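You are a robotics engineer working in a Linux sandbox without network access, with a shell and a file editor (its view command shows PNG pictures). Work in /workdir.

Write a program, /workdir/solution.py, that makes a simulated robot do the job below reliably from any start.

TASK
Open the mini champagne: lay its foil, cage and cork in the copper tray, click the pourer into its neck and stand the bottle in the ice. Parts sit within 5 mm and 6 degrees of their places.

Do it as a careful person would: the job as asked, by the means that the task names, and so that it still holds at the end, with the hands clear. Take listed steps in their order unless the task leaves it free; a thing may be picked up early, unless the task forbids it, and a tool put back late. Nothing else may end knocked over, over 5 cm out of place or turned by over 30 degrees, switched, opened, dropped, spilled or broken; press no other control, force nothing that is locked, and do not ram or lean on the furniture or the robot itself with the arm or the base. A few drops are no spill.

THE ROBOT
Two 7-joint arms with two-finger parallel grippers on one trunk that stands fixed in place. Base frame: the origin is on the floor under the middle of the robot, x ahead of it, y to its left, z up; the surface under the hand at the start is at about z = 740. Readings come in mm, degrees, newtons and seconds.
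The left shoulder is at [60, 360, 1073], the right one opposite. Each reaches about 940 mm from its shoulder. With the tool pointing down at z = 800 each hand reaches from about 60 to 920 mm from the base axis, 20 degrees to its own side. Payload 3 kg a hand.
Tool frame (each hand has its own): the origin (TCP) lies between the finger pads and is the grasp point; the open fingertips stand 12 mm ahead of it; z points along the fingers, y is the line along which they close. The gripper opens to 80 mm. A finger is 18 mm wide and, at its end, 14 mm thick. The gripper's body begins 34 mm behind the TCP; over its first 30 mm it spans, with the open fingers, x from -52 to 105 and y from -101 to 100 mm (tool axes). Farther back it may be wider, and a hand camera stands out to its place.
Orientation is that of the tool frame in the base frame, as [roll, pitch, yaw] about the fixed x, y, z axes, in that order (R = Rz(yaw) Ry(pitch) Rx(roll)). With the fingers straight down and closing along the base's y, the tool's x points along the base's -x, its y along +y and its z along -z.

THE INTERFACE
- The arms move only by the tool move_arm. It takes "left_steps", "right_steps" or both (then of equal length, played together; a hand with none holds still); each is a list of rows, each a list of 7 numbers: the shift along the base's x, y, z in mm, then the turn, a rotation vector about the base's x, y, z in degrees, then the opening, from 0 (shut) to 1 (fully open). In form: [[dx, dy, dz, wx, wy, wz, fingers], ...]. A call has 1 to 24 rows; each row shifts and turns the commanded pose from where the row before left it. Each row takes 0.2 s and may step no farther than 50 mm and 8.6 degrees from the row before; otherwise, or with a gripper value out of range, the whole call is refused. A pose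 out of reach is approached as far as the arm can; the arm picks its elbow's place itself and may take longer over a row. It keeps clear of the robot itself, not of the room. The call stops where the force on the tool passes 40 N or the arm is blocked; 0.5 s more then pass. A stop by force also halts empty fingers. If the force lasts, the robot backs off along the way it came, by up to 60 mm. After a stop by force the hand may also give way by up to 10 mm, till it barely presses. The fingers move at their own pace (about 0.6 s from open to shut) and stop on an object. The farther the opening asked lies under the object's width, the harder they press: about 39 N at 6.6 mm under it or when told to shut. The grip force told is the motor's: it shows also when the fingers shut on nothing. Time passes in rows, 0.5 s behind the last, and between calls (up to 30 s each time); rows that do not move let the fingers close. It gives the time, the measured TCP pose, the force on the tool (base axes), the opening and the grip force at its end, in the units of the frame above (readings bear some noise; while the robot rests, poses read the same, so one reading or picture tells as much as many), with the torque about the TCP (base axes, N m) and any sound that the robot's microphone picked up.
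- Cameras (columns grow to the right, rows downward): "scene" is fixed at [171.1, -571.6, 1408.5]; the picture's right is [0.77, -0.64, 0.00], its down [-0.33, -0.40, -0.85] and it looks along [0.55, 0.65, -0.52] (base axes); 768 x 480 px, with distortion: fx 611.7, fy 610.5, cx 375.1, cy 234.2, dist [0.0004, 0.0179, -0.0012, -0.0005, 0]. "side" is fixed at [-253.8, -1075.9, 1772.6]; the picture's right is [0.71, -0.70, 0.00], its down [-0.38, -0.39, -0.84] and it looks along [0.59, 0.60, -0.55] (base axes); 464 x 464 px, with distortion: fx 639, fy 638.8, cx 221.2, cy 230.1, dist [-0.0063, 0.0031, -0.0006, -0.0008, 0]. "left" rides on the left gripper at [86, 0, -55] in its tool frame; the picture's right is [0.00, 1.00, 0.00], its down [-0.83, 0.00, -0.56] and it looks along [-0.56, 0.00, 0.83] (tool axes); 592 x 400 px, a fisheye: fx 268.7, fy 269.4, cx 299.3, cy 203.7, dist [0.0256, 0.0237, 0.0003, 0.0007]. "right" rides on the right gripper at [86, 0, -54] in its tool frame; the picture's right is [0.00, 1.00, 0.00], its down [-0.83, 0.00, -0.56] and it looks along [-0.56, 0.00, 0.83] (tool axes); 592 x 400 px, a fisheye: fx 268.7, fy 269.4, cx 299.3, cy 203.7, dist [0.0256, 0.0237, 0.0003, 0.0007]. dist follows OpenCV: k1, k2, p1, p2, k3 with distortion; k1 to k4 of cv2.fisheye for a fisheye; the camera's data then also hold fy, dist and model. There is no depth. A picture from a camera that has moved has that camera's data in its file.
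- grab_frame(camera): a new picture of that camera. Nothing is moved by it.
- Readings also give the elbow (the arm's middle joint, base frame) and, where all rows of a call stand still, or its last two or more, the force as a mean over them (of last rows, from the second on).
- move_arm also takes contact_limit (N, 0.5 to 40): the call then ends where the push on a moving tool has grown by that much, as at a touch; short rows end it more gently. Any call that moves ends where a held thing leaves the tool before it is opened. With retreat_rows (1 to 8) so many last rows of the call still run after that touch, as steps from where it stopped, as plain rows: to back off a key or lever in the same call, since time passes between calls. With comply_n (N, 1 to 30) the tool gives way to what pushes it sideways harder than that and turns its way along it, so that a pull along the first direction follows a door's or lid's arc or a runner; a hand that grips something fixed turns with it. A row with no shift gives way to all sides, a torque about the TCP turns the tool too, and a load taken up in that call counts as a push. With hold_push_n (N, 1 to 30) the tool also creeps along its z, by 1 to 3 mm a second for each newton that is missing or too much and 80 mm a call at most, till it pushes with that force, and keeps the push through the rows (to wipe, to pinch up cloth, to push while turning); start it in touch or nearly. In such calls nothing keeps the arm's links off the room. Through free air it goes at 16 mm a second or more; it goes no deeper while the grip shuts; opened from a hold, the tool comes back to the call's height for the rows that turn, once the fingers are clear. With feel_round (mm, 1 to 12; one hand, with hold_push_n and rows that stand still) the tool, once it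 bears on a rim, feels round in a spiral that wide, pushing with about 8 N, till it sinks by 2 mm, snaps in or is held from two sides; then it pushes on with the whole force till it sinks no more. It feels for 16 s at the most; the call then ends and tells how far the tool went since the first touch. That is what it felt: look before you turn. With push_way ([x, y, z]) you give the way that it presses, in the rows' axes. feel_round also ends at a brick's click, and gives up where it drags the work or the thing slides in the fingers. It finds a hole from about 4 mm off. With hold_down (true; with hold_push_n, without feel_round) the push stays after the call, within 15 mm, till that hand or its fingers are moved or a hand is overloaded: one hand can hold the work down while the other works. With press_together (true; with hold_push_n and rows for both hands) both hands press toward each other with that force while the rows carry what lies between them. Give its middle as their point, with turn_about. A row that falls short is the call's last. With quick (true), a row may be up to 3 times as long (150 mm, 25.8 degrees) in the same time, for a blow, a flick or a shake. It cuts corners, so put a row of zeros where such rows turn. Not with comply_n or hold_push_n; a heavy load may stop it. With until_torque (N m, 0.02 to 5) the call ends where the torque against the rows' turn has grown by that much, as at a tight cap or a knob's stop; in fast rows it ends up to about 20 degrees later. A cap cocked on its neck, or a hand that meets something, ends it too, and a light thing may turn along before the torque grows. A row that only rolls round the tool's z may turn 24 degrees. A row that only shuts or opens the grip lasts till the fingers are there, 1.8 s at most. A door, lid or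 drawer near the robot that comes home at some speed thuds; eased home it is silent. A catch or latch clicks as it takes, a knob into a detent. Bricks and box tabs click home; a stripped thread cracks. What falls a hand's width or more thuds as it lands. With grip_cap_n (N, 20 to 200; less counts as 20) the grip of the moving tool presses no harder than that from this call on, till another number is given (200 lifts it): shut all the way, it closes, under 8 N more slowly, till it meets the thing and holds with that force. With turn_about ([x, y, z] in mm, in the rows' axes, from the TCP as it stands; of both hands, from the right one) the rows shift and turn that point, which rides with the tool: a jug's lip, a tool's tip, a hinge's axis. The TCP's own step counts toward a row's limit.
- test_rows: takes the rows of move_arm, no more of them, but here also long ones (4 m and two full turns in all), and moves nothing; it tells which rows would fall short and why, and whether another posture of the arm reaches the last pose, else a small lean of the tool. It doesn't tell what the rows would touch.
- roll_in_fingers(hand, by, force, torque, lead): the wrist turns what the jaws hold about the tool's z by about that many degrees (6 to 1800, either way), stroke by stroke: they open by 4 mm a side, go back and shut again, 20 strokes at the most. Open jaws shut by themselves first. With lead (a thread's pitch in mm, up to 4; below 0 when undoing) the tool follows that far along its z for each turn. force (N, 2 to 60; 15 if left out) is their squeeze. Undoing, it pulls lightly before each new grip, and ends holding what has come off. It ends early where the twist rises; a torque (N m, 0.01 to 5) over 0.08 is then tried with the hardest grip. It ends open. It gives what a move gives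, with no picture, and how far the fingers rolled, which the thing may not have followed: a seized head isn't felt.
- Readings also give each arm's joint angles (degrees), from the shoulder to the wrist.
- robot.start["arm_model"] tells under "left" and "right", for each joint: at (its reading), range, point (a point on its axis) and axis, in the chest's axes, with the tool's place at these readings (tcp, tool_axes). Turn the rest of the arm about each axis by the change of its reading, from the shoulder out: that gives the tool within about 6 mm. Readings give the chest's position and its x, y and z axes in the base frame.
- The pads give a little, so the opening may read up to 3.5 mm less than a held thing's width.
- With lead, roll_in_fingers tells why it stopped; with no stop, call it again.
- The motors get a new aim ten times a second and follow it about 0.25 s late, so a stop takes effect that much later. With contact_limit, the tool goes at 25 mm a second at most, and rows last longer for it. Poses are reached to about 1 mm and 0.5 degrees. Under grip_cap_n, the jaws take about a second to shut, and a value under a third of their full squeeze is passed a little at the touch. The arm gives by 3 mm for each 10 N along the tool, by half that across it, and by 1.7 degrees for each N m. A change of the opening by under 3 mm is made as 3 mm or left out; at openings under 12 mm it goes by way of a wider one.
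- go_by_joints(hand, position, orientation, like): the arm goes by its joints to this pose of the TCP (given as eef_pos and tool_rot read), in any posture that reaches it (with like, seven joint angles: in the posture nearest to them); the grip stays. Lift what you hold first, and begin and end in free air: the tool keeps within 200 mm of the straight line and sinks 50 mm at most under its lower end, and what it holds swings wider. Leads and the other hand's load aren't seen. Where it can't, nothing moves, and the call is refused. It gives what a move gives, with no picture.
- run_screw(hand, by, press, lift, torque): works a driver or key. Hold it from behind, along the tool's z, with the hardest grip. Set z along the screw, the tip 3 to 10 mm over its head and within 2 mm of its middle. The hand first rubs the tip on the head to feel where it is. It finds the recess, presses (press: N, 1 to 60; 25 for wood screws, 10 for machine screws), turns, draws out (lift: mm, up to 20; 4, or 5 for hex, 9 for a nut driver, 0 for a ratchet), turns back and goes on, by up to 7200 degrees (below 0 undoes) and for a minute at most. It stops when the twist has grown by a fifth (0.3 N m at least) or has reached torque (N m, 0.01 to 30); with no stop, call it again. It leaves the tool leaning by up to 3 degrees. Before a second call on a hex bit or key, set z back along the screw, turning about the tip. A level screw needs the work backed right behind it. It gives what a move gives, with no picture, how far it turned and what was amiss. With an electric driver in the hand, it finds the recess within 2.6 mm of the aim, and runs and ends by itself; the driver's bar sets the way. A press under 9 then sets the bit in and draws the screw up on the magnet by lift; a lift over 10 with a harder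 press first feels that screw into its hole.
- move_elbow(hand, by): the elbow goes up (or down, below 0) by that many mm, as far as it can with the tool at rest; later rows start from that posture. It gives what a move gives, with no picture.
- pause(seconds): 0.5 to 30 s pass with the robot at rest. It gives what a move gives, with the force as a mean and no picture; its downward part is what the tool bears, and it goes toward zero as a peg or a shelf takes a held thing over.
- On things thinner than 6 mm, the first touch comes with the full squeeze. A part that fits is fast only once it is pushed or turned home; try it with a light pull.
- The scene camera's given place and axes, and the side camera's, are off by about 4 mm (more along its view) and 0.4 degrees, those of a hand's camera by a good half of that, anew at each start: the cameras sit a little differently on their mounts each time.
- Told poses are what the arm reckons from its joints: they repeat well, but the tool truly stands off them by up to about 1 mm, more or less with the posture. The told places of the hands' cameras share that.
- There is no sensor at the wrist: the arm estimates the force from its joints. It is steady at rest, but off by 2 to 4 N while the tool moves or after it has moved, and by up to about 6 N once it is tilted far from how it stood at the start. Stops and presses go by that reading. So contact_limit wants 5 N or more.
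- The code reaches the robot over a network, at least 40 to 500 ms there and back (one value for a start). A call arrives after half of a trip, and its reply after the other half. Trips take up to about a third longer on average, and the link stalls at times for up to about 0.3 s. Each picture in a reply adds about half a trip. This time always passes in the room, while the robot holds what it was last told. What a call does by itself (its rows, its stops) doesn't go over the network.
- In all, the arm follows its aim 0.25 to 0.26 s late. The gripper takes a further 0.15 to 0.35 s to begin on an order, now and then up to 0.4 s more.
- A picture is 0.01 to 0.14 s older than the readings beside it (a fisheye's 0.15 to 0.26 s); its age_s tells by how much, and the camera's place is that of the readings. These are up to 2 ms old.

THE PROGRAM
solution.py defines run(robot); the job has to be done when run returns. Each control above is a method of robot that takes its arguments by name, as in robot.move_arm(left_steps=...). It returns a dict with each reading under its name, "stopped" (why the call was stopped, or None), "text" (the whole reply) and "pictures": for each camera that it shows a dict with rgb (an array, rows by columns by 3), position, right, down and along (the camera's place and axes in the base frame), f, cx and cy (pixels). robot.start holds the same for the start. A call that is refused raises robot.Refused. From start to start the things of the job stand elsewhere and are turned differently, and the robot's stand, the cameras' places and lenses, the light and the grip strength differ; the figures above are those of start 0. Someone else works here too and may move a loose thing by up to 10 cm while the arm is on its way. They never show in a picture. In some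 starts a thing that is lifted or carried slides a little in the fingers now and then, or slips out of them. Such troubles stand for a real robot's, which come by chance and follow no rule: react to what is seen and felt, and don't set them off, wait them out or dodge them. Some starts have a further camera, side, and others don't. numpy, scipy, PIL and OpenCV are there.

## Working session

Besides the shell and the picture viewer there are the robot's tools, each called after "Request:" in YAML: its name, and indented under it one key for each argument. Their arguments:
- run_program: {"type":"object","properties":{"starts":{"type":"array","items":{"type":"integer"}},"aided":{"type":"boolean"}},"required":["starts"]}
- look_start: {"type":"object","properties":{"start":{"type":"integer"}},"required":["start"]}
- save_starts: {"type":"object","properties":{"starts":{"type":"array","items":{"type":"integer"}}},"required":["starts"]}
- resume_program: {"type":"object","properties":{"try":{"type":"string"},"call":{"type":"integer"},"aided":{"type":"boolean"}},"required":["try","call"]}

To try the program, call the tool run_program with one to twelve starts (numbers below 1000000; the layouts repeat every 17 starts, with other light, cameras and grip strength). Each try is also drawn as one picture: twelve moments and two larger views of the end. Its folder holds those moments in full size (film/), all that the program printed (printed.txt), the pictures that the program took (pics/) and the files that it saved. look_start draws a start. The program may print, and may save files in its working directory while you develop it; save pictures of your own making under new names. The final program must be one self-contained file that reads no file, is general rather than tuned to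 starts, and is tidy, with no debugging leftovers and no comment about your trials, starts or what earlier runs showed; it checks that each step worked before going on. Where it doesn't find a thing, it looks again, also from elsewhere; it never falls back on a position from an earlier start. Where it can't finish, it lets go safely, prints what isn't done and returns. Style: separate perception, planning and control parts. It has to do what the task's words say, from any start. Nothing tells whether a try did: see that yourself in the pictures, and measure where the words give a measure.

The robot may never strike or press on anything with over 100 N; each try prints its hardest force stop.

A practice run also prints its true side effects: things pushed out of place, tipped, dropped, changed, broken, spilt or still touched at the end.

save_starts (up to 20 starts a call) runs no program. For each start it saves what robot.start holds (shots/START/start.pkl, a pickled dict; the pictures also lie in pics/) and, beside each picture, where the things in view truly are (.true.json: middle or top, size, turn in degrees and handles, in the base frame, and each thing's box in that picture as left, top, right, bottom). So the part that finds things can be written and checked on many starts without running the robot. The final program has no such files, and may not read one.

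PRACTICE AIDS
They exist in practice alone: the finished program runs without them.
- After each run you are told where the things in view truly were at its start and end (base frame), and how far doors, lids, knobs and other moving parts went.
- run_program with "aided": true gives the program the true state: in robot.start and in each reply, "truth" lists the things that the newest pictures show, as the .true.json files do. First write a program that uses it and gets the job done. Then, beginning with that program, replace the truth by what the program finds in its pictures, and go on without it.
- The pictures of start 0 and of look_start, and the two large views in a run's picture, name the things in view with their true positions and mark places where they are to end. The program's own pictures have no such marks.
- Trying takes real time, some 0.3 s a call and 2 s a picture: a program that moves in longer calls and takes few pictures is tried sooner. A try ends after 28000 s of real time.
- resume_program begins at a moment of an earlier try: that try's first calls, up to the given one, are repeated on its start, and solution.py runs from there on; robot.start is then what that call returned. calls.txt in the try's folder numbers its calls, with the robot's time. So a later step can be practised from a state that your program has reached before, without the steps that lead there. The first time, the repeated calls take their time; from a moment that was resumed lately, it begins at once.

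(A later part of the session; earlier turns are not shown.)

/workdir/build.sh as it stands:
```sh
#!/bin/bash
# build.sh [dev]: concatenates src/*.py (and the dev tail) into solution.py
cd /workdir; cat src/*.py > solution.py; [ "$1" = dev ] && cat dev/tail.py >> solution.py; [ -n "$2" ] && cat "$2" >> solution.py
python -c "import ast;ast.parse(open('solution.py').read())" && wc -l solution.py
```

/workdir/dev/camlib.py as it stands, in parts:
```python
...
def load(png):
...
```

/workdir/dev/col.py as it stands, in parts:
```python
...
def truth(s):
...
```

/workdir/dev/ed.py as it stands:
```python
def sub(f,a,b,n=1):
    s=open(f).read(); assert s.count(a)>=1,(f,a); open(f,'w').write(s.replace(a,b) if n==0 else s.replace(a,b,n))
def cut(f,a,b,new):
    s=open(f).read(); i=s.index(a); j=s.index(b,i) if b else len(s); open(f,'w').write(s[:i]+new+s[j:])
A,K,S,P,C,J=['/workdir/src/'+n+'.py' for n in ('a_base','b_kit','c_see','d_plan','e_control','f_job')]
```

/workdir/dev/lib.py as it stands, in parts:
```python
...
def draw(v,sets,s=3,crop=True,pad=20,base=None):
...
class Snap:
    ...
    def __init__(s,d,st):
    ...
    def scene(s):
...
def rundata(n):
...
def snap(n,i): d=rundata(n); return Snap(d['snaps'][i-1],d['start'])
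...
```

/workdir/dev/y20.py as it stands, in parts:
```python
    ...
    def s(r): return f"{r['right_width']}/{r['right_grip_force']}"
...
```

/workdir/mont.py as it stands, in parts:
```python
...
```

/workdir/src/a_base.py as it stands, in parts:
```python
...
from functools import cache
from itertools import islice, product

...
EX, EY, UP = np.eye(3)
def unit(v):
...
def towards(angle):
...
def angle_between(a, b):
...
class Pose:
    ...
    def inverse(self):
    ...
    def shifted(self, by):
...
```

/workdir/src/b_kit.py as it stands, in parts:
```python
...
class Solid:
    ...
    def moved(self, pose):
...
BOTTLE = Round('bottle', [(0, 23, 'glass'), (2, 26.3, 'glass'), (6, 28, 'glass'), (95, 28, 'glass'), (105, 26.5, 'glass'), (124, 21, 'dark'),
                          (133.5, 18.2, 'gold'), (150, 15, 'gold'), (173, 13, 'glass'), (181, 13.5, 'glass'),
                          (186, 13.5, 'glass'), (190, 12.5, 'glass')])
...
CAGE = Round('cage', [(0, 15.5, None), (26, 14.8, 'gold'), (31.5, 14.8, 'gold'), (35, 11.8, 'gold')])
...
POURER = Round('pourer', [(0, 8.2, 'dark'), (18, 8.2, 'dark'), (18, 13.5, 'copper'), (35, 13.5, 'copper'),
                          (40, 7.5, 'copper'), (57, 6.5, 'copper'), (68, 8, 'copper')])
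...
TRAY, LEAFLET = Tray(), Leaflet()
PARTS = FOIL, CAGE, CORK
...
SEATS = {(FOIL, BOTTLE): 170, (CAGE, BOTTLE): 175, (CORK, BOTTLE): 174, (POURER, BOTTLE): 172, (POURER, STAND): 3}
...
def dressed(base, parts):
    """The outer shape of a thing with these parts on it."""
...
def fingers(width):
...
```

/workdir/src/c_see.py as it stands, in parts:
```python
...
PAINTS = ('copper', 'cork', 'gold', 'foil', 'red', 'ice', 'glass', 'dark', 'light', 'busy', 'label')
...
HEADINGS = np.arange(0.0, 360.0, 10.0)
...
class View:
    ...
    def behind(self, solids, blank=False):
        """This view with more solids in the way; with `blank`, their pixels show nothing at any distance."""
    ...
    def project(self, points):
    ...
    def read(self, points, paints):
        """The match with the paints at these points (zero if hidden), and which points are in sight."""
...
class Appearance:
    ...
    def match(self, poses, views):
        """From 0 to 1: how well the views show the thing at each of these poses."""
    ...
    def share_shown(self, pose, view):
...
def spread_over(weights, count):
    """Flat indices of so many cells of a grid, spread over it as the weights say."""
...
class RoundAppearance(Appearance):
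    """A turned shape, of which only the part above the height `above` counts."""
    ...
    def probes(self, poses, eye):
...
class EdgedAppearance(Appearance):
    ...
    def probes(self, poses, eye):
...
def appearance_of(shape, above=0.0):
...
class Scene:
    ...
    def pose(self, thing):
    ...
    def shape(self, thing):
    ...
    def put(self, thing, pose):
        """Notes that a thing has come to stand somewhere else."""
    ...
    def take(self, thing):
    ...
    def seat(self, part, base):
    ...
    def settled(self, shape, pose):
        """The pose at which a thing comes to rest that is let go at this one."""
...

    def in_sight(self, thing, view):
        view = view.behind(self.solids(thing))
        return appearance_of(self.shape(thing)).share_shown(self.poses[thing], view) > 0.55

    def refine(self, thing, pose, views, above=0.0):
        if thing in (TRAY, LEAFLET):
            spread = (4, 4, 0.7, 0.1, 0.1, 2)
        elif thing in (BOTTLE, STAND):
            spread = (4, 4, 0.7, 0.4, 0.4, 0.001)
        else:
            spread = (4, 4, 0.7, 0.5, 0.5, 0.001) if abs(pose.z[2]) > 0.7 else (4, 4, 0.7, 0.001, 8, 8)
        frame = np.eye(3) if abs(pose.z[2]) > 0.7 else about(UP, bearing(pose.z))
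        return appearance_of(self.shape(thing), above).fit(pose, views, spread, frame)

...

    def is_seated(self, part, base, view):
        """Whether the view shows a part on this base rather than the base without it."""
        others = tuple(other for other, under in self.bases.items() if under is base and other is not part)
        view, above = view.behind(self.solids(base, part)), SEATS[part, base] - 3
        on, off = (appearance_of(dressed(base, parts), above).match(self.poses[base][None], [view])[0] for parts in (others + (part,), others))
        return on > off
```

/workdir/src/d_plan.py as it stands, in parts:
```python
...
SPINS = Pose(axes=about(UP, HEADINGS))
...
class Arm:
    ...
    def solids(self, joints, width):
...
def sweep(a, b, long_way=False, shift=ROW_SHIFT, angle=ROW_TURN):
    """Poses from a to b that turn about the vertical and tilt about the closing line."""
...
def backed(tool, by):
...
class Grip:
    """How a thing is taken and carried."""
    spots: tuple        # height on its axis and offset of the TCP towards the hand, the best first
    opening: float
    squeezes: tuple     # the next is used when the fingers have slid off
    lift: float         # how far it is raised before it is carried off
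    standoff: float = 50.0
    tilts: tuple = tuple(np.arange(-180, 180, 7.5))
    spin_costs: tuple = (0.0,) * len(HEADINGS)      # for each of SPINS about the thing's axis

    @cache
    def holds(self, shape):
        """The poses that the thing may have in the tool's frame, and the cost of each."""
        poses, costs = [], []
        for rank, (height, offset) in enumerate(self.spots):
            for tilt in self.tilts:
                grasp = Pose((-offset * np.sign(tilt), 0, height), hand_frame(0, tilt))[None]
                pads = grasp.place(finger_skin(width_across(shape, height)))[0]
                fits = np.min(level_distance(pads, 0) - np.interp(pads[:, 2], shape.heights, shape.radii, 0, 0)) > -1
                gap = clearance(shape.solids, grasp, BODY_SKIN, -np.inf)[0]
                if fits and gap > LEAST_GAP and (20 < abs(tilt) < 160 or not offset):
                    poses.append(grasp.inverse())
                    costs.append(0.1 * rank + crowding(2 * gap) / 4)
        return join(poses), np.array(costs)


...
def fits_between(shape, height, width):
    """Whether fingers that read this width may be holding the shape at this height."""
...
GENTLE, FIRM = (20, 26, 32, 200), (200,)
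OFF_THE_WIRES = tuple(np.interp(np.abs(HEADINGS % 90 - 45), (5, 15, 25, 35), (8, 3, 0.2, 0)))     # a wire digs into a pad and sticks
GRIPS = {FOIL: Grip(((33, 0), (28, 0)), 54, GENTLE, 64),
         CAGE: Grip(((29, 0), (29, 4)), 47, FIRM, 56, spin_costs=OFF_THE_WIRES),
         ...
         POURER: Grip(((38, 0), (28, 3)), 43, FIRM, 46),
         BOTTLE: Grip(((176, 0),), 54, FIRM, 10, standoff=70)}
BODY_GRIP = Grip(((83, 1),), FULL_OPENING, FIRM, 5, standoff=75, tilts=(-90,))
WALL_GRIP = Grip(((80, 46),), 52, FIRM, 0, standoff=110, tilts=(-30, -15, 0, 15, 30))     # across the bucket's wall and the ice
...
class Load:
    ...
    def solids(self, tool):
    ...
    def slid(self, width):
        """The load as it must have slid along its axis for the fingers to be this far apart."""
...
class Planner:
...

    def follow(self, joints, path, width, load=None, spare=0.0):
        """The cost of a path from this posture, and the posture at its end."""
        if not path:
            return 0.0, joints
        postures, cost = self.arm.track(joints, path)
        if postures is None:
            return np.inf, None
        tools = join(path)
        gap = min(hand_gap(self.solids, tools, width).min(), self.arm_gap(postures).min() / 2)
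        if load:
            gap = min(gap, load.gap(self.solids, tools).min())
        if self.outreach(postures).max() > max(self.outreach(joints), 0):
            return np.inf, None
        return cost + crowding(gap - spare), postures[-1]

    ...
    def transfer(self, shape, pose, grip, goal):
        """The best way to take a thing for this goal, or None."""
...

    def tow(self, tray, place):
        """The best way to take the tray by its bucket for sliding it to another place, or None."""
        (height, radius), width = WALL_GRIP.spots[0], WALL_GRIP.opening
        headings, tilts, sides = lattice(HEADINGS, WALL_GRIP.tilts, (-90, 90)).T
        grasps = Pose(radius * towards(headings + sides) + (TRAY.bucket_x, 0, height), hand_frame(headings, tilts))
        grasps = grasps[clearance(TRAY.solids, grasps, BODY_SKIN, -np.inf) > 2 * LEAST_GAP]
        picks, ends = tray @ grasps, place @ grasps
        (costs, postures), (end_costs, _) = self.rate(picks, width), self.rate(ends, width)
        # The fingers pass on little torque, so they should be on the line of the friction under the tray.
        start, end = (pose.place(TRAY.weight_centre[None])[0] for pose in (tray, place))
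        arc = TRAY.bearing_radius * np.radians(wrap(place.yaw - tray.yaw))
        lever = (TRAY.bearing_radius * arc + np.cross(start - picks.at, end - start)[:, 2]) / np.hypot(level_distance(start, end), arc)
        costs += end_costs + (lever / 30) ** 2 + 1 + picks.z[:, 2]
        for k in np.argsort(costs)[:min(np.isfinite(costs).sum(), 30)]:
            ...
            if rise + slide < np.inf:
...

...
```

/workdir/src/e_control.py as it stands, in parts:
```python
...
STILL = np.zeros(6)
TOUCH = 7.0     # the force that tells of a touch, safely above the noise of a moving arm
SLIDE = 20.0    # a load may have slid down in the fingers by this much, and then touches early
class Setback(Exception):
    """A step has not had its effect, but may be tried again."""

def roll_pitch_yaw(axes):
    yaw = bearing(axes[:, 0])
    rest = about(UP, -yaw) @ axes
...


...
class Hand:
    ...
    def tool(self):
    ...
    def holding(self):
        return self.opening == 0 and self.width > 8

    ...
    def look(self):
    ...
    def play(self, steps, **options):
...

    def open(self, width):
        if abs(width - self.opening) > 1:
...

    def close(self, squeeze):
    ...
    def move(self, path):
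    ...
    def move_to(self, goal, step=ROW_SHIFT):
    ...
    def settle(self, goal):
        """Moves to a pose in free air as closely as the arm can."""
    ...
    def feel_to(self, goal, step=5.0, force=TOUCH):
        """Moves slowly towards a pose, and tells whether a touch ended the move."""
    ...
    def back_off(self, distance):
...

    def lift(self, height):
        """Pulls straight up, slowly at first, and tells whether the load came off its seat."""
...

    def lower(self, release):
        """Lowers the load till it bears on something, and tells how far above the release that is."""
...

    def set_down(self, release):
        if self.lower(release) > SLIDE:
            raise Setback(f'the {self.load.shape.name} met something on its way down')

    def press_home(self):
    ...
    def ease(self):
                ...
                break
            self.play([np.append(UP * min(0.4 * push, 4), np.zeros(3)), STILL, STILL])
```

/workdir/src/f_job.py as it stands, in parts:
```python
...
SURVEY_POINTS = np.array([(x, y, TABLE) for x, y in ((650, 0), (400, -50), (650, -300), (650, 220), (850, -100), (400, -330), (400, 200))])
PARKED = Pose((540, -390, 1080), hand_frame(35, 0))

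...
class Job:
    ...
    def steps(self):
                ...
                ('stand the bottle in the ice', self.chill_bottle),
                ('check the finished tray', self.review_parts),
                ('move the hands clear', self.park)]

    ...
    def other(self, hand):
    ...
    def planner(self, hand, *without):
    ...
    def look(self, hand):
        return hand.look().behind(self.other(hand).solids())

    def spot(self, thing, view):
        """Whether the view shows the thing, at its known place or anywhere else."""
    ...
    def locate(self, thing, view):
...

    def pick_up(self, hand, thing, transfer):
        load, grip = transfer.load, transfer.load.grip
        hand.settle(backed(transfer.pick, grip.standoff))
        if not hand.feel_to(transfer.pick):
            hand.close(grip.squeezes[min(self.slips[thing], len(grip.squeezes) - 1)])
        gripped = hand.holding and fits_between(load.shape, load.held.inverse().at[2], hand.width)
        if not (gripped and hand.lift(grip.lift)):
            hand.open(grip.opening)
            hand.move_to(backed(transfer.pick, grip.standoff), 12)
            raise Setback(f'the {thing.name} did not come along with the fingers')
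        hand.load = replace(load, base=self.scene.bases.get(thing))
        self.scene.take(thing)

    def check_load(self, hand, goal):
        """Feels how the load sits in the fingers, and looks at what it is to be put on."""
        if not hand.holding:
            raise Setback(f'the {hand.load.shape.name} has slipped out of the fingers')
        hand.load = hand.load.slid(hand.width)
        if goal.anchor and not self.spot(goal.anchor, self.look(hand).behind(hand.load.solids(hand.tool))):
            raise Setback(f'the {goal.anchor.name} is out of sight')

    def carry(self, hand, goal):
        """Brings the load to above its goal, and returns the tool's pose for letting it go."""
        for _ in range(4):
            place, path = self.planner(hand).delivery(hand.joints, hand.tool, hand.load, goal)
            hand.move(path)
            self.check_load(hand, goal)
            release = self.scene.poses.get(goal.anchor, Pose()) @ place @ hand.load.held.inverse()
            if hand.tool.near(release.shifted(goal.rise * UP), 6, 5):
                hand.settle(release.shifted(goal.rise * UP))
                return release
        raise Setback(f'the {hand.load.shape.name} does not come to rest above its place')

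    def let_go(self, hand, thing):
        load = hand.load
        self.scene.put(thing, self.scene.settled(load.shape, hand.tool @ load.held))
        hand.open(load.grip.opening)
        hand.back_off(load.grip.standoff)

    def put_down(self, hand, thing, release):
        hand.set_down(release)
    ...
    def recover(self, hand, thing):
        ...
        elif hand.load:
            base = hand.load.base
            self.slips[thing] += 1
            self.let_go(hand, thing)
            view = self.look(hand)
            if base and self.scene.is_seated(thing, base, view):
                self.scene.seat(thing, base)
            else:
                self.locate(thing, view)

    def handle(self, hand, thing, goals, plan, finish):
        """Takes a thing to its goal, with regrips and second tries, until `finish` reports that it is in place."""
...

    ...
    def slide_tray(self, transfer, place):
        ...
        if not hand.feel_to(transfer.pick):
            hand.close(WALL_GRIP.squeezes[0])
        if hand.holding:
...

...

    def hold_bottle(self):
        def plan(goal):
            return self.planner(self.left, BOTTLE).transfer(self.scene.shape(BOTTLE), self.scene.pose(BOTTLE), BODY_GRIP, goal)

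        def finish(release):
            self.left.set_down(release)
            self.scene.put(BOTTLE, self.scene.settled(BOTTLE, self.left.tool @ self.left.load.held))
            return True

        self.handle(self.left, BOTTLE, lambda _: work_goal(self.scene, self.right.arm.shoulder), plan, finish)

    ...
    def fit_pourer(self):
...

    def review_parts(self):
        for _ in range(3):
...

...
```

```bash
cd /workdir/dev; export OMP_NUM_THREADS=1 OPENBLAS_NUM_THREADS=1; grep -h "  lower " ../runs/040*/log.txt | awk '{print $2}' | tr '\n' ' ' | cut -c1-900; echo; cat > q20.py <<'E'
exec(open('lib.py').read())
runs=[(40,s) for s in (110,112,113,114,116,117,119,120,121,122,128)]
steps=130*towards(np.arange(0,360,45.))
for run in runs:
    S=rundata(run)['snaps']; out=[]; seen=set()
    for k,x in enumerate(S):
        if not x['load'] or x['side']!='right' or x['load'][0] in seen: continue
        seen.add(x['load'][0]); s=snap(run,k+1); sc=s.scene(); anchor=BOTTLE if s.load is POURER else TRAY
        v=s.view.behind([so.moved(s.tool@s.held) for so in s.load.solids]); app=appearance_of(sc.shape(anchor))
        v2=v.behind(sc.solids(anchor))
        out.append(f"{s.load.name} {app.share_shown(sc.poses[anchor],v2):.2f}/{app.match(sc.poses[anchor][None],[v2])[0]:.2f}")
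        if s.load is BOTTLE: out.append(str(np.array([app.share_shown(sc.poses[anchor].shifted(-d),v) for d in steps])))
    print(run[1],*out)
E
python q20.py
```

```text
2.0 0.5 -0.8 -0.1 0.2 -0.5 0.2 1.0 7.7 7.1 0.0 -2.0 -0.1 -0.4 -0.1 -0.1 -0.5 0.8 0.5 1.9 0.3 6.2 -1.2 -1.1 1.5 -1.0 -0.0 0.2 -1.4 11.2 6.4 -0.7 2.0 -0.7 0.3 -0.3 -0.9 0.4 9.2 3.4 2.1 3.0 -0.6 1.9 -2.2 -0.1 -0.6 0.1 0.7 0.1 0.9 -0.8 -0.6 -2.0 -0.9 0.8 0.2 0.6 1.0 4.5 -0.0 0.2 -0.7 0.0 18.9 -0.3 -0.5 1.0 1.5 -0.4 -1.5 -1.6 0.3 0.2 -0.4 -0.3 0.2 -0.5 2.1 0.5 -0.3 -1.7 -0.1 0.3 -0.4 -0.2 0.1 21.0 20.9 20.9 20.9 21.1 21.1 21.0 20.6 20.6 20.8 12.2 1.1 -0.3 0.0 -1.8 -0.0 0.9 2.3 -0.8 0.4 -1.3 0.3 0.3 0.1 -0.9 

110 foil 0.72/0.66 cage 0.70/0.81 cork 0.87/0.67 pourer 1.00/0.68 bottle 0.37/0.37 [0.2  0.13 0.33 0.67 0.91 0.8  0.65 0.46]
112 foil 0.72/0.40 cage 0.54/0.74 cork 0.87/0.70 pourer 1.00/0.58 bottle 0.28/0.35 [0.67 0.41 0.09 0.09 0.3  0.61 0.59 0.67]
113 foil 0.70/0.52 cage 0.65/0.84 cork 0.87/0.66 pourer 1.00/0.74 bottle 0.33/0.54 [0.46 0.11 0.13 0.11 0.57 0.65 0.63 0.67]
114 foil 0.80/0.69 cage 0.57/0.74 cork 0.83/0.76 pourer 0.98/0.74 bottle 0.57/0.90 [0.5  0.11 0.35 0.65 0.89 0.98 1.   0.83]
116 foil 0.74/0.65 cage 0.57/0.80 cork 0.87/0.66 pourer 1.00/0.66 bottle 0.37/0.51 [0.63 0.22 0.15 0.11 0.43 0.65 0.65 0.67]
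117 foil 0.87/0.61 cage 0.61/0.73 cork 0.83/0.67 pourer 1.00/0.66 bottle 0.50/0.72 [0.33 0.09 0.37 0.74 0.93 0.96 0.89 0.63]
119 foil 0.78/0.62 cage 0.54/0.74 cork 0.87/0.67 pourer 1.00/0.69 bottle 0.37/0.60 [0.72 0.39 0.11 0.11 0.35 0.63 0.61 0.67]
120 foil 0.76/0.50 cage 0.57/0.74 cork 0.87/0.65 pourer 1.00/0.74 bottle 0.30/0.37 [0.54 0.15 0.13 0.11 0.5  0.72 0.65 0.65]
121 foil 0.74/0.60 cage 0.54/0.74 cork 0.87/0.66 pourer 1.00/0.59 bottle 0.39/0.49 [0.17 0.11 0.33 0.72 0.91 1.   0.76 0.54]
122 foil 0.89/0.53
128 foil 0.65/0.61 cage 0.67/0.73 cork 0.83/0.73 pourer 0.98/0.51 bottle 0.17/0.14 [0.59 0.3  0.07 0.09 0.22 0.61 0.67 0.59]
```

```bash
cd /workdir/dev; export OMP_NUM_THREADS=1 OPENBLAS_NUM_THREADS=1; cat > q21.py <<'E'
exec(open('lib.py').read())
runs=[(40,s) for s in (110,112,113,114,116,117,119,120,121,128)]
def sc2(self, part, base, view):
    others = tuple(other for other, under in self.bases.items() if under is base and other is not part)
    view, above = view.behind(self.solids(base, part)), SEATS[part, base] - 3
    on, off = (appearance_of(dressed(base, parts), above).match(self.poses[base][None], [view])[0] for parts in (others + (part,), others))
    return on,off
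for run in runs:
    S=rundata(run)['snaps']; out=[]
    for k,x in enumerate(S):
        if x['side']!='right' or k<3: continue
        s=snap(run,k+1); sc=s.scene()
        if BOTTLE not in sc.poses or np.linalg.norm(s.view.eye-sc.poses[BOTTLE].at-200*UP)>220: continue
        on=[p for p in PARTS if sc.bases.get(p) is BOTTLE]
        if s.load or sc.bases.get(POURER) is BOTTLE: continue
        if on: a,b=sc2(sc,on[0],BOTTLE,s.view); out.append(f"+{on[0].name}:{a:.2f}/{b:.2f}"+'!'*int(a<=b))
        if len(on)<3: p=PARTS[2-len(on)]; a,b=sc2(sc,p,BOTTLE,s.view); out.append(f"-{p.name}:{a:.2f}/{b:.2f}"+'!'*int(a>b))
    print(run[1],*out)
E
python q21.py
```

```text
110 +foil:0.65/0.63 +foil:0.95/0.21 +cage:0.49/0.30 -foil:0.35/0.50 +cork:0.79/0.57 -cage:0.55/0.83
112 +foil:0.20/0.20! +foil:0.89/0.31 +cage:0.55/0.02 -foil:0.60/0.55! +cork:0.76/0.47 -cage:0.58/0.79 -cork:0.00/0.00
113 +foil:0.63/0.68! +foil:0.90/0.27 +cage:0.66/0.06 -foil:0.41/0.60 +cork:0.80/0.65 -cage:0.56/0.82 -cork:0.00/0.00
114 +foil:0.32/0.33! +foil:0.96/0.43 +cage:0.61/-0.00 -foil:0.65/0.62! +cork:0.86/0.10 -cage:0.38/0.88 -cork:0.00/0.00
116 +foil:0.72/0.73! +foil:0.93/0.33 +cage:0.77/-0.00 -foil:0.60/0.72 +cork:0.83/0.85! -cage:0.63/0.84
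117 +foil:0.53/0.27 +cage:0.86/-0.00 -foil:0.66/0.74 +cork:0.00/0.00! -cage:0.00/0.00 +cork:0.79/0.53 -cage:0.57/0.80
119 +foil:0.60/0.61! +foil:0.90/0.27 +cage:0.68/0.01 -foil:0.66/0.69 +cork:0.81/0.79 -cage:0.59/0.83
120 +foil:0.66/0.58 +cage:0.58/0.33 -foil:0.32/0.61 +cage:0.79/0.04 -foil:0.66/0.74 +cork:0.82/0.62 -cage:0.62/0.87
121 +foil:0.93/0.38 +cage:0.87/0.04 -foil:0.63/0.85 +cork:0.77/0.53 -cage:0.55/0.80
128 +foil:0.69/0.49 +cage:0.68/0.02 -foil:0.48/0.74 +cork:0.78/0.79! -cage:0.57/0.81 -cork:0.00/0.00
```

```bash
cd /workdir; for f in runs/040*/log.txt runs/038*/log.txt; do grep -h "grip_cap_n" $f | sed 's/.* w\([0-9.]*\) q.*/\1/' | tr '\n' ' '; echo; done; cd dev; export OMP_NUM_THREADS=1 OPENBLAS_NUM_THREADS=1; cat > q22.py <<'E'
exec(open('lib.py').read())
ims=[]
for run in [(40,112),(40,120),(40,113),(40,128)]:
    S=rundata(run)['snaps']
    k=[k for k,x in enumerate(S) if x['load'] and x['load'][0]==('foil' if run[1]!=128 else 'bottle') and x['side']=='right'][0]
    s=snap(run,k+1); sc=s.scene(); v=s.view.behind([so.moved(s.tool@s.held) for so in s.load.solids]).behind(sc.solids(TRAY))
    app=appearance_of(TRAY); P,pa,w=app.probes(sc.poses[TRAY][None],v.eye); val,sh=v.read(P,pa); val=val[0]; P=P[0]
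    print(run,{(PAINTS[p],int(x)):(round(float(val[(pa==p)&(w==x)&sh[0]].mean()),2) if ((pa==p)&(w==x)&sh[0]).any() else None,int(((pa==p)&(w==x)&sh[0]).sum())) for p in np.unique(pa) for x in (1,0)})
    ims.append(draw(v,[P[(w>0)&(val>.5)],P[(w>0)&(val<=.5)],P[(w==0)&(val<.5)],P[(w==0)&(val>=.5)]],s=1.5 if 0 else 2,crop=False).resize((740,500)))
W=Image.new('RGB',(1480,1000))
for i,im in enumerate(ims): W.paste(im,(740*(i%2),500*(i//2)))
W.save('/tmp/a.png')
E
python q22.py
```

```text
54.2 34.3 28.5 24.2 14.4 14.8 25.4 26.9 
55.8 35.1 29.2 24.6 14.0 14.8 14.8 25.7 33.1 27.3 27.3 27.3 27.7 26.9 
54.5 34.6 28.9 24.1 14.4 14.6 25.5 27.7 
29.3 29.8 29.3 29.3 55.2 34.3 28.3 24.0 14.4 14.6 25.7 27.1 27.1 
54.7 55.2 54.7 34.3 28.8 24.4 14.3 15.0 25.5 27.6 27.8 
54.7 34.2 28.9 23.9 14.1 14.4 25.5 27.4 
55.4 34.1 28.6 24.2 14.3 14.8 25.5 27.8 27.3 29.1 
54.0 34.2 29.6 24.3 14.4 14.8 25.8 27.4 27.7 27.4 
54.6 34.1 28.8 23.9 14.3 14.9 25.7 27.6 
54.5 34.0 
54.8 34.0 29.2 24.2 14.4 14.8 
29.4 55.8 34.3 28.4 24.1 14.2 14.9 25.4 27.7 
54.9 34.3 28.6 23.9 14.3 14.8 25.7 27.6 
30.0 30.0 54.8 34.0 28.9 24.1 14.4 14.4 14.4 25.5 27.8 
30.4 29.9 29.6 29.9 55.6 34.3 29.4 24.2 14.3 14.8 25.5 27.8 
30.4 30.4 54.8 33.9 28.4 24.4 14.2 14.8 25.5 27.3 27.3 27.8 
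55.6 34.6 28.7 23.8 14.3 14.7 25.5 27.6 
30.0 30.2 29.2 30.0 55.8 33.8 29.0 24.2 14.5 14.8 25.8 28.0 27.5 
(40, 112) {('copper', 1): (0.42, 17), ('copper', 0): (0.22, 7), ('ice', 1): (1.0, 9), ('ice', 0): (0.0, 5), ('dark', 1): (0.48, 7), ('dark', 0): (0.29, 7)}
(40, 120) {('copper', 1): (0.38, 18), ('copper', 0): (0.14, 7), ('ice', 1): (1.0, 10), ('ice', 0): (0.0, 5), ('dark', 1): (0.72, 7), ('dark', 0): (0.18, 8)}
(40, 113) {('copper', 1): (0.56, 17), ('copper', 0): (0.25, 8), ('ice', 1): (1.0, 8), ('ice', 0): (0.0, 5), ('dark', 1): (0.58, 7), ('dark', 0): (0.15, 7)}
(40, 128) {('copper', 1): (0.94, 6), ('copper', 0): (0.5, 2), ('ice', 1): (None, 0), ('ice', 0): (0.0, 4), ('dark', 1): (1.0, 2), ('dark', 0): (0.25, 3)}
```

View /tmp/a.png

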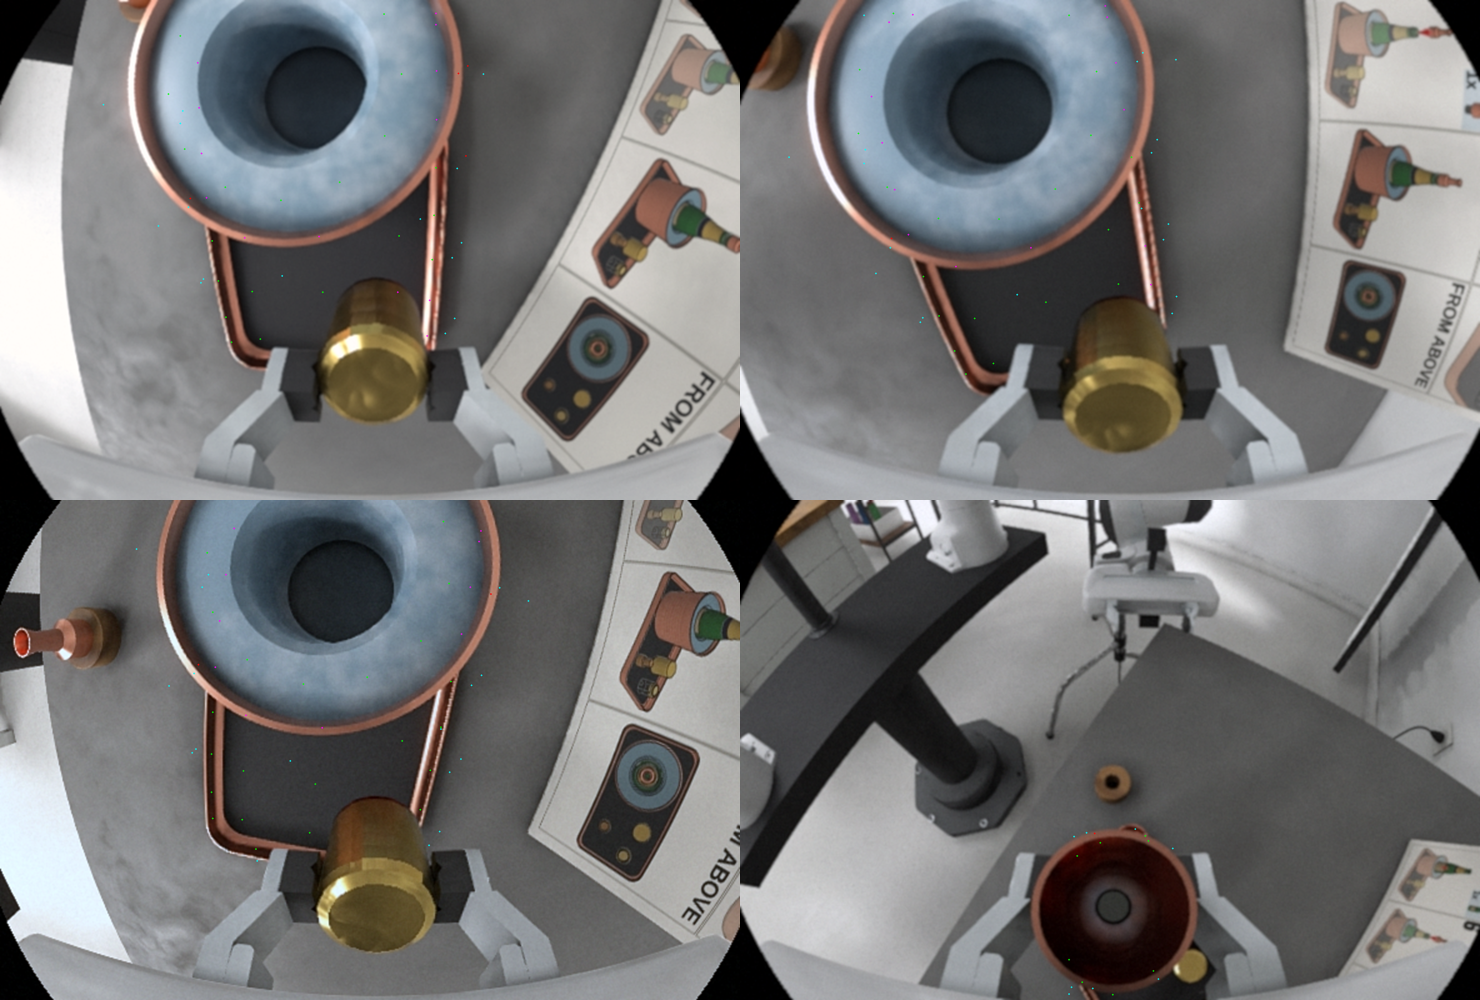

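```bash
cd /workdir/dev; cat > /tmp/e.py <<'E'
from ed import *
# control
sub(C,"        return self.opening == 0 and self.width > 8","        return self.read('grip_force') > 2 and self.width > max(self.opening + 0.5, 8)")
cut(C,"    def open(self, width):","    def follow(",'''    def set_fingers(self, opening, **options):
        """Asks for an opening, and waits till the fingers are there or have come to rest on something."""
        self.opening, before = opening, np.inf
        for _ in range(4):
            self.play([STILL], **options)
            if min(abs(self.width - opening), abs(self.width - before)) < 0.7:
                break
            before = self.width

    def open(self, width):
        if abs(width - self.opening) > 1:
            self.load = None
            self.set_fingers(width)

''')
cut(C,"    def lift(self, height):","    def lower(",'''    def loosen(self):
        """Pulls straight up in short steps, and tells whether what the fingers hold came off its seat."""
        self.rig.sounds = ''
        for step in range(8):
            if self.play([shift_row(1.5 * UP)] * 2) or not self.holding:
                break
            if 'pop' in self.rig.sounds or (step > 2 and self.read('force')[2] > -TOUCH):
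                return True
        return False

    def lift(self, goal):
        """Pulls straight up to a pose, slowly at first, and tells whether the load came along."""
        slow = self.tool.shifted(UP * min(goal.at[2] - self.tool.at[2], 30))
        stopped = self.follow(sweep(self.tool, slow, shift=3) + sweep(slow, goal, shift=10))
        return not stopped and self.holding and self.read('force')[2] > -15

''')
sub(C,'''        if self.lower(release) > SLIDE:
            raise Setback(f'the {self.load.shape.name} met something on its way down')
''','''        if (early := self.lower(release)) > SLIDE:
            raise Setback(f'the {self.load.shape.name} met something on its way down')
        return early
''')
sub(C,"[np.append(UP * min(0.4 * push, 4), np.zeros(3)), STILL, STILL]","[shift_row(UP * min(0.4 * push, 4)), STILL, STILL]")
sub(C,"def roll_pitch_yaw(axes):",'''def shift_row(shift):
    return np.append(shift, np.zeros(3))


def roll_pitch_yaw(axes):''')
# plan
sub(P,"    spin_costs: tuple = (0.0,) * len(HEADINGS)      # for each of SPINS about the thing's axis\n","    spin_costs: tuple = (0.0,) * len(HEADINGS)      # for each of SPINS about the thing's axis\n    soft: float = 0.0   # for a thing that would be crushed off its seat: the opening that holds it lightly\n")
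sub(P,"54, GENTLE, 64),","54, GENTLE, 64, soft=32.4),")
sub(P,"BOTTLE: Grip(((176, 0),)","BOTTLE: Grip(((166, 0),)")
sub(P,"    def tow(self, tray, place):",'''    def sidesteps(self, joints, tool, load, steps):
        """The paths for those of the steps that the hand can make with its load."""
        paths = (sweep(tool, tool.shifted(step)) for step in steps)
        return (path for path in paths if self.follow(joints, path, load.grip.opening, load)[0] < np.inf)

    def tow(self, tray, place):''')
# see
cut(S,"    def is_seated(",None,"")
s=open(S).read().rstrip()+"\n\n\n"; open(S,'w').write(s)
cut(S,"    def in_sight(","    def refine(",'''    def share_shown(self, thing, view, step=np.zeros(3)):
        """How much of a thing the view shows, or would show after the camera has made this step."""
        return appearance_of(self.shape(thing)).share_shown(self.poses[thing].shifted(-step), view)

    def in_sight(self, thing, view):
        return self.share_shown(thing, view.behind(self.solids(thing))) > 0.5

''')
# job
cut(J,"    def pick_up(","    def carry(",'''    def pick_up(self, hand, thing, transfer):
        load, grip = replace(transfer.load, base=self.scene.bases.get(thing)), transfer.load.grip
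        waiting = backed(transfer.pick, grip.standoff)
        hand.settle(waiting)
        if hand.feel_to(transfer.pick):
            hand.move_to(waiting, 12)
            raise Setback(f'the fingers met something on their way to the {thing.name}')
        hand.set_fingers(0 if load.base else grip.soft, grip_cap_n=grip.squeezes[min(self.slips[thing], len(grip.squeezes) - 1)])
        there = hand.holding and fits_between(load.shape, load.held.inverse().at[2], hand.width)
        if there and not self.pull_off(hand, load):
            self.slips[thing] += 1
            hand.open(grip.opening)
            hand.back_off(grip.standoff)
            raise Setback(f'the {thing.name} did not come along with the fingers')
        hand.load = load
        self.scene.take(thing)
        if not there:
            hand.set_fingers(grip.opening)
            raise Setback(f'the {thing.name} is not between the fingers')

    def pull_off(self, hand, load):
        """Lifts a thing off its seat. One that could be crushed is gripped lightly as soon as it is loose."""
        lifted = hand.tool.shifted(load.grip.lift * UP)
        if load.base and load.grip.soft:
            if not hand.loosen():
                return False
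            hand.set_fingers(load.grip.soft)
        return hand.lift(lifted)

    def watch(self, hand, thing):
        """Looks at a thing past the load: from where the hand is, or else from a little aside."""
        start, view = hand.tool, self.look(hand)
        steps = sorted(SIDESTEPS, key=lambda step: -self.scene.share_shown(thing, view, step))
        missed = False
        for path in chain([[]], islice(self.planner(hand).sidesteps(hand.joints, start, hand.load, steps), 3)):
            if path:
                hand.move(path)
                view = self.look(hand)
                hand.move_to(start)
            if self.scene.in_sight(thing, view):
                if self.spot(thing, view):
                    return
                missed = True
        if missed:
            raise Setback(f'the {thing.name} is not to be seen')

    def check_load(self, hand):
        """Feels how the load sits in the fingers."""
        if not hand.holding:
            raise Setback(f'the {hand.load.shape.name} has slipped out of the fingers')
        hand.load = hand.load.slid(hand.width)

''')
sub(J,"            self.check_load(hand, goal)\n","            if goal.anchor:\n                self.watch(hand, goal.anchor)\n            self.check_load(hand)\n")
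sub(J,"        return hand.look().behind(self.other(hand).solids())","        return hand.look().behind(self.other(hand).solids() + (hand.load.solids(hand.tool) if hand.load else []))")
cut(J,"            base = hand.load.base\n","    def handle(",'''            base = hand.load.base
            self.let_go(hand, thing)
            try:
                self.locate(thing, self.look(hand))
            except NoWay:
                if not base:
                    raise
                self.scene.seat(thing, base)    # it may have fallen back; the next grip will tell

''')
sub(J,"            hand.close(WALL_GRIP.squeezes[0])","            hand.set_fingers(0, grip_cap_n=WALL_GRIP.squeezes[0])")
sub(J,'''            self.left.set_down(release)
            self.scene.put(BOTTLE, self.scene.settled(BOTTLE, self.left.tool @ self.left.load.held))
            return True

        self.handle(self.left, BOTTLE,''','''            if hand.set_down(release) > 3:      # it has slid or tipped in the fingers
                self.let_go(hand, BOTTLE)
                return False
            for opening in (hand.width + 6, 0):     # lets it settle flat on the table
                hand.set_fingers(opening)
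            self.check_load(hand)
            self.scene.put(BOTTLE, self.scene.settled(BOTTLE, hand.tool @ hand.load.held))
            return True

        self.handle(hand, BOTTLE,''')
sub(J,'''    def hold_bottle(self):
        def plan(goal):
            return self.planner(self.left, BOTTLE)''','''    def hold_bottle(self):
        hand = self.left

        def plan(goal):
            return self.planner(hand, BOTTLE)''')
sub(J,"    def review_parts(self):",'''    def secure_pourer(self):
        if self.rig.sounds.rfind('pop') > self.rig.sounds.rfind('snap'):
            self.fit_pourer()

    def review_parts(self):''')
sub(J,"                ('check the finished tray'","                ('see that the pourer still holds', self.secure_pourer),\n                ('check the finished tray'")
sub(J,"PARKED = ","SIDESTEPS = 130 * towards(np.arange(0.0, 360.0, 45.0))\nPARKED = ")
sub(A,"import islice, product","import chain, islice, product")
E
PYTHONPATH=. python /tmp/e.py; cd ..; grep -n "above" src/c_see.py | cut -c1-150; cat >> dev/tail.py <<'E'
import resource as _rs
_run2 = run
def run(robot):
    _run2(robot); print('rss', _rs.getrusage(_rs.RUSAGE_SELF).ru_maxrss // 1024)
E
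./build.sh dev
```

```text
190:    """A turned shape, of which only the part above the height `above` counts."""
193:    def __init__(self, shape, above=0.0):
194:        self.shape, self.above = shape, above
195:        self.pivot = UP * (above + shape.length) / 2
225:        chosen = np.concatenate([spread_over(weights * (heights > self.above), count) for weights, count in zones])
263:        keep = ~self.solid_at(sights, 0.3).any(0) & (points[:, 2] >= self.above)
367:def appearance_of(shape, above=0.0):
368:    return TrayAppearance() if shape is TRAY else leaflet_appearance() if shape is LEAFLET else RoundAppearance(shape, above)
389:    """For each degree round the bottle: above zero where the view shows the label, below where it shows glass."""
507:    def refine(self, thing, pose, views, above=0.0):
515:        return appearance_of(self.shape(thing), above).fit(pose, views, spread, frame)
2232 solution.py
```

```bash
cd /workdir/dev; export OMP_NUM_THREADS=1 OPENBLAS_NUM_THREADS=1; cat > /tmp/e.py <<'E'
from ed import *
sub(C,"        if abs(width - self.opening) > 1:\n            self.load = None\n","        self.load = None\n        if abs(width - self.opening) > 1:\n")
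sub(S,'"""A turned shape, of which only the part above the height `above` counts."""','"""A turned shape."""')
sub(S,"    def __init__(self, shape, above=0.0):\n        self.shape, self.above = shape, above\n        self.pivot = UP * (above + shape.length) / 2","    def __init__(self, shape):\n        self.shape, self.pivot = shape, UP * shape.length / 2")
sub(S,"spread_over(weights * (heights > self.above), count)","spread_over(weights * (heights > 0), count)")
sub(S," & (points[:, 2] >= self.above)","")
sub(S,"def appearance_of(shape, above=0.0):","def appearance_of(shape):")
sub(S,"RoundAppearance(shape, above)","RoundAppearance(shape)")
sub(S,"views, above=0.0):","views):")
sub(S,"appearance_of(self.shape(thing), above).fit","appearance_of(self.shape(thing)).fit")
E
PYTHONPATH=. python /tmp/e.py; cat > q23.py <<'E'
exec(open('lib.py').read())
ims=[]
def crop(v,c,r=60,s=3):
    u=v.project(c[None])[0]; M=np.array([[s,0,s*(r-u[0])],[0,s,s*(r-u[1])]])
    return Image.fromarray(cv2.warpAffine((np.clip(v.image,0,1)**0.8*255).astype(np.uint8),M,(2*r*s,2*r*s),flags=cv2.INTER_CUBIC))
for run in [(40,s) for s in (110,112,113,116)]:
    S=rundata(run)['snaps']
    k=[k for k,x in enumerate(S) if x['load'] and x['load'][0]=='cage'][0]
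    last=[k for k,x in enumerate(S) if 'cage' in x['truth'] and 'cage' in x['poses']][-1]
    for j in (k-1,k,k+1,last):
        s=snap(run,j+1); t=s.truth.get('cage'); 
        c=np.array(t['centre'],float) if t else s.scene().pose(CAGE).at+17*UP
        ims.append(crop(s.view,c)); print(run,j,t and (t['yaw'],t.get('tilt')),np.linalg.norm(c-s.view.eye).round(),angle_between(unit(s.view.eye-c),UP).round())
W=Image.new('RGB',(1440,1440))
for i,im in enumerate(ims): W.paste(im,(360*(i%4),360*(i//4)))
W.save('/tmp/a.png')
E
python q23.py
```

```text
(40, 110) 11 (16.0, 1) 143.0 53.0
(40, 110) 12 (-88.0, 0) 103.0 68.0
(40, 110) 13 (-88.0, 0) 138.0 51.0
(40, 110) 29 (-88.0, 0) 286.0 47.0
(40, 112) 13 (134.0, 5) 147.0 23.0
(40, 112) 14 (-76.0, 2) 111.0 39.0
(40, 112) 15 (-76.0, 0) 147.0 23.0
(40, 112) 54 (-76.0, 0) 300.0 48.0
(40, 113) 12 (-50.0, 0) 144.0 36.0
(40, 113) 13 (-113.0, 0) 112.0 53.0
(40, 113) 14 (-113.0, 0) 148.0 37.0
(40, 113) 30 (-113.0, 0) 283.0 46.0
(40, 116) 18 (-168.0, 1) 142.0 22.0
(40, 116) 19 (-91.0, 1) 110.0 39.0
(40, 116) 20 (-90.0, 0) 143.0 24.0
(40, 116) 38 (-90.0, 0) 288.0 47.0
```

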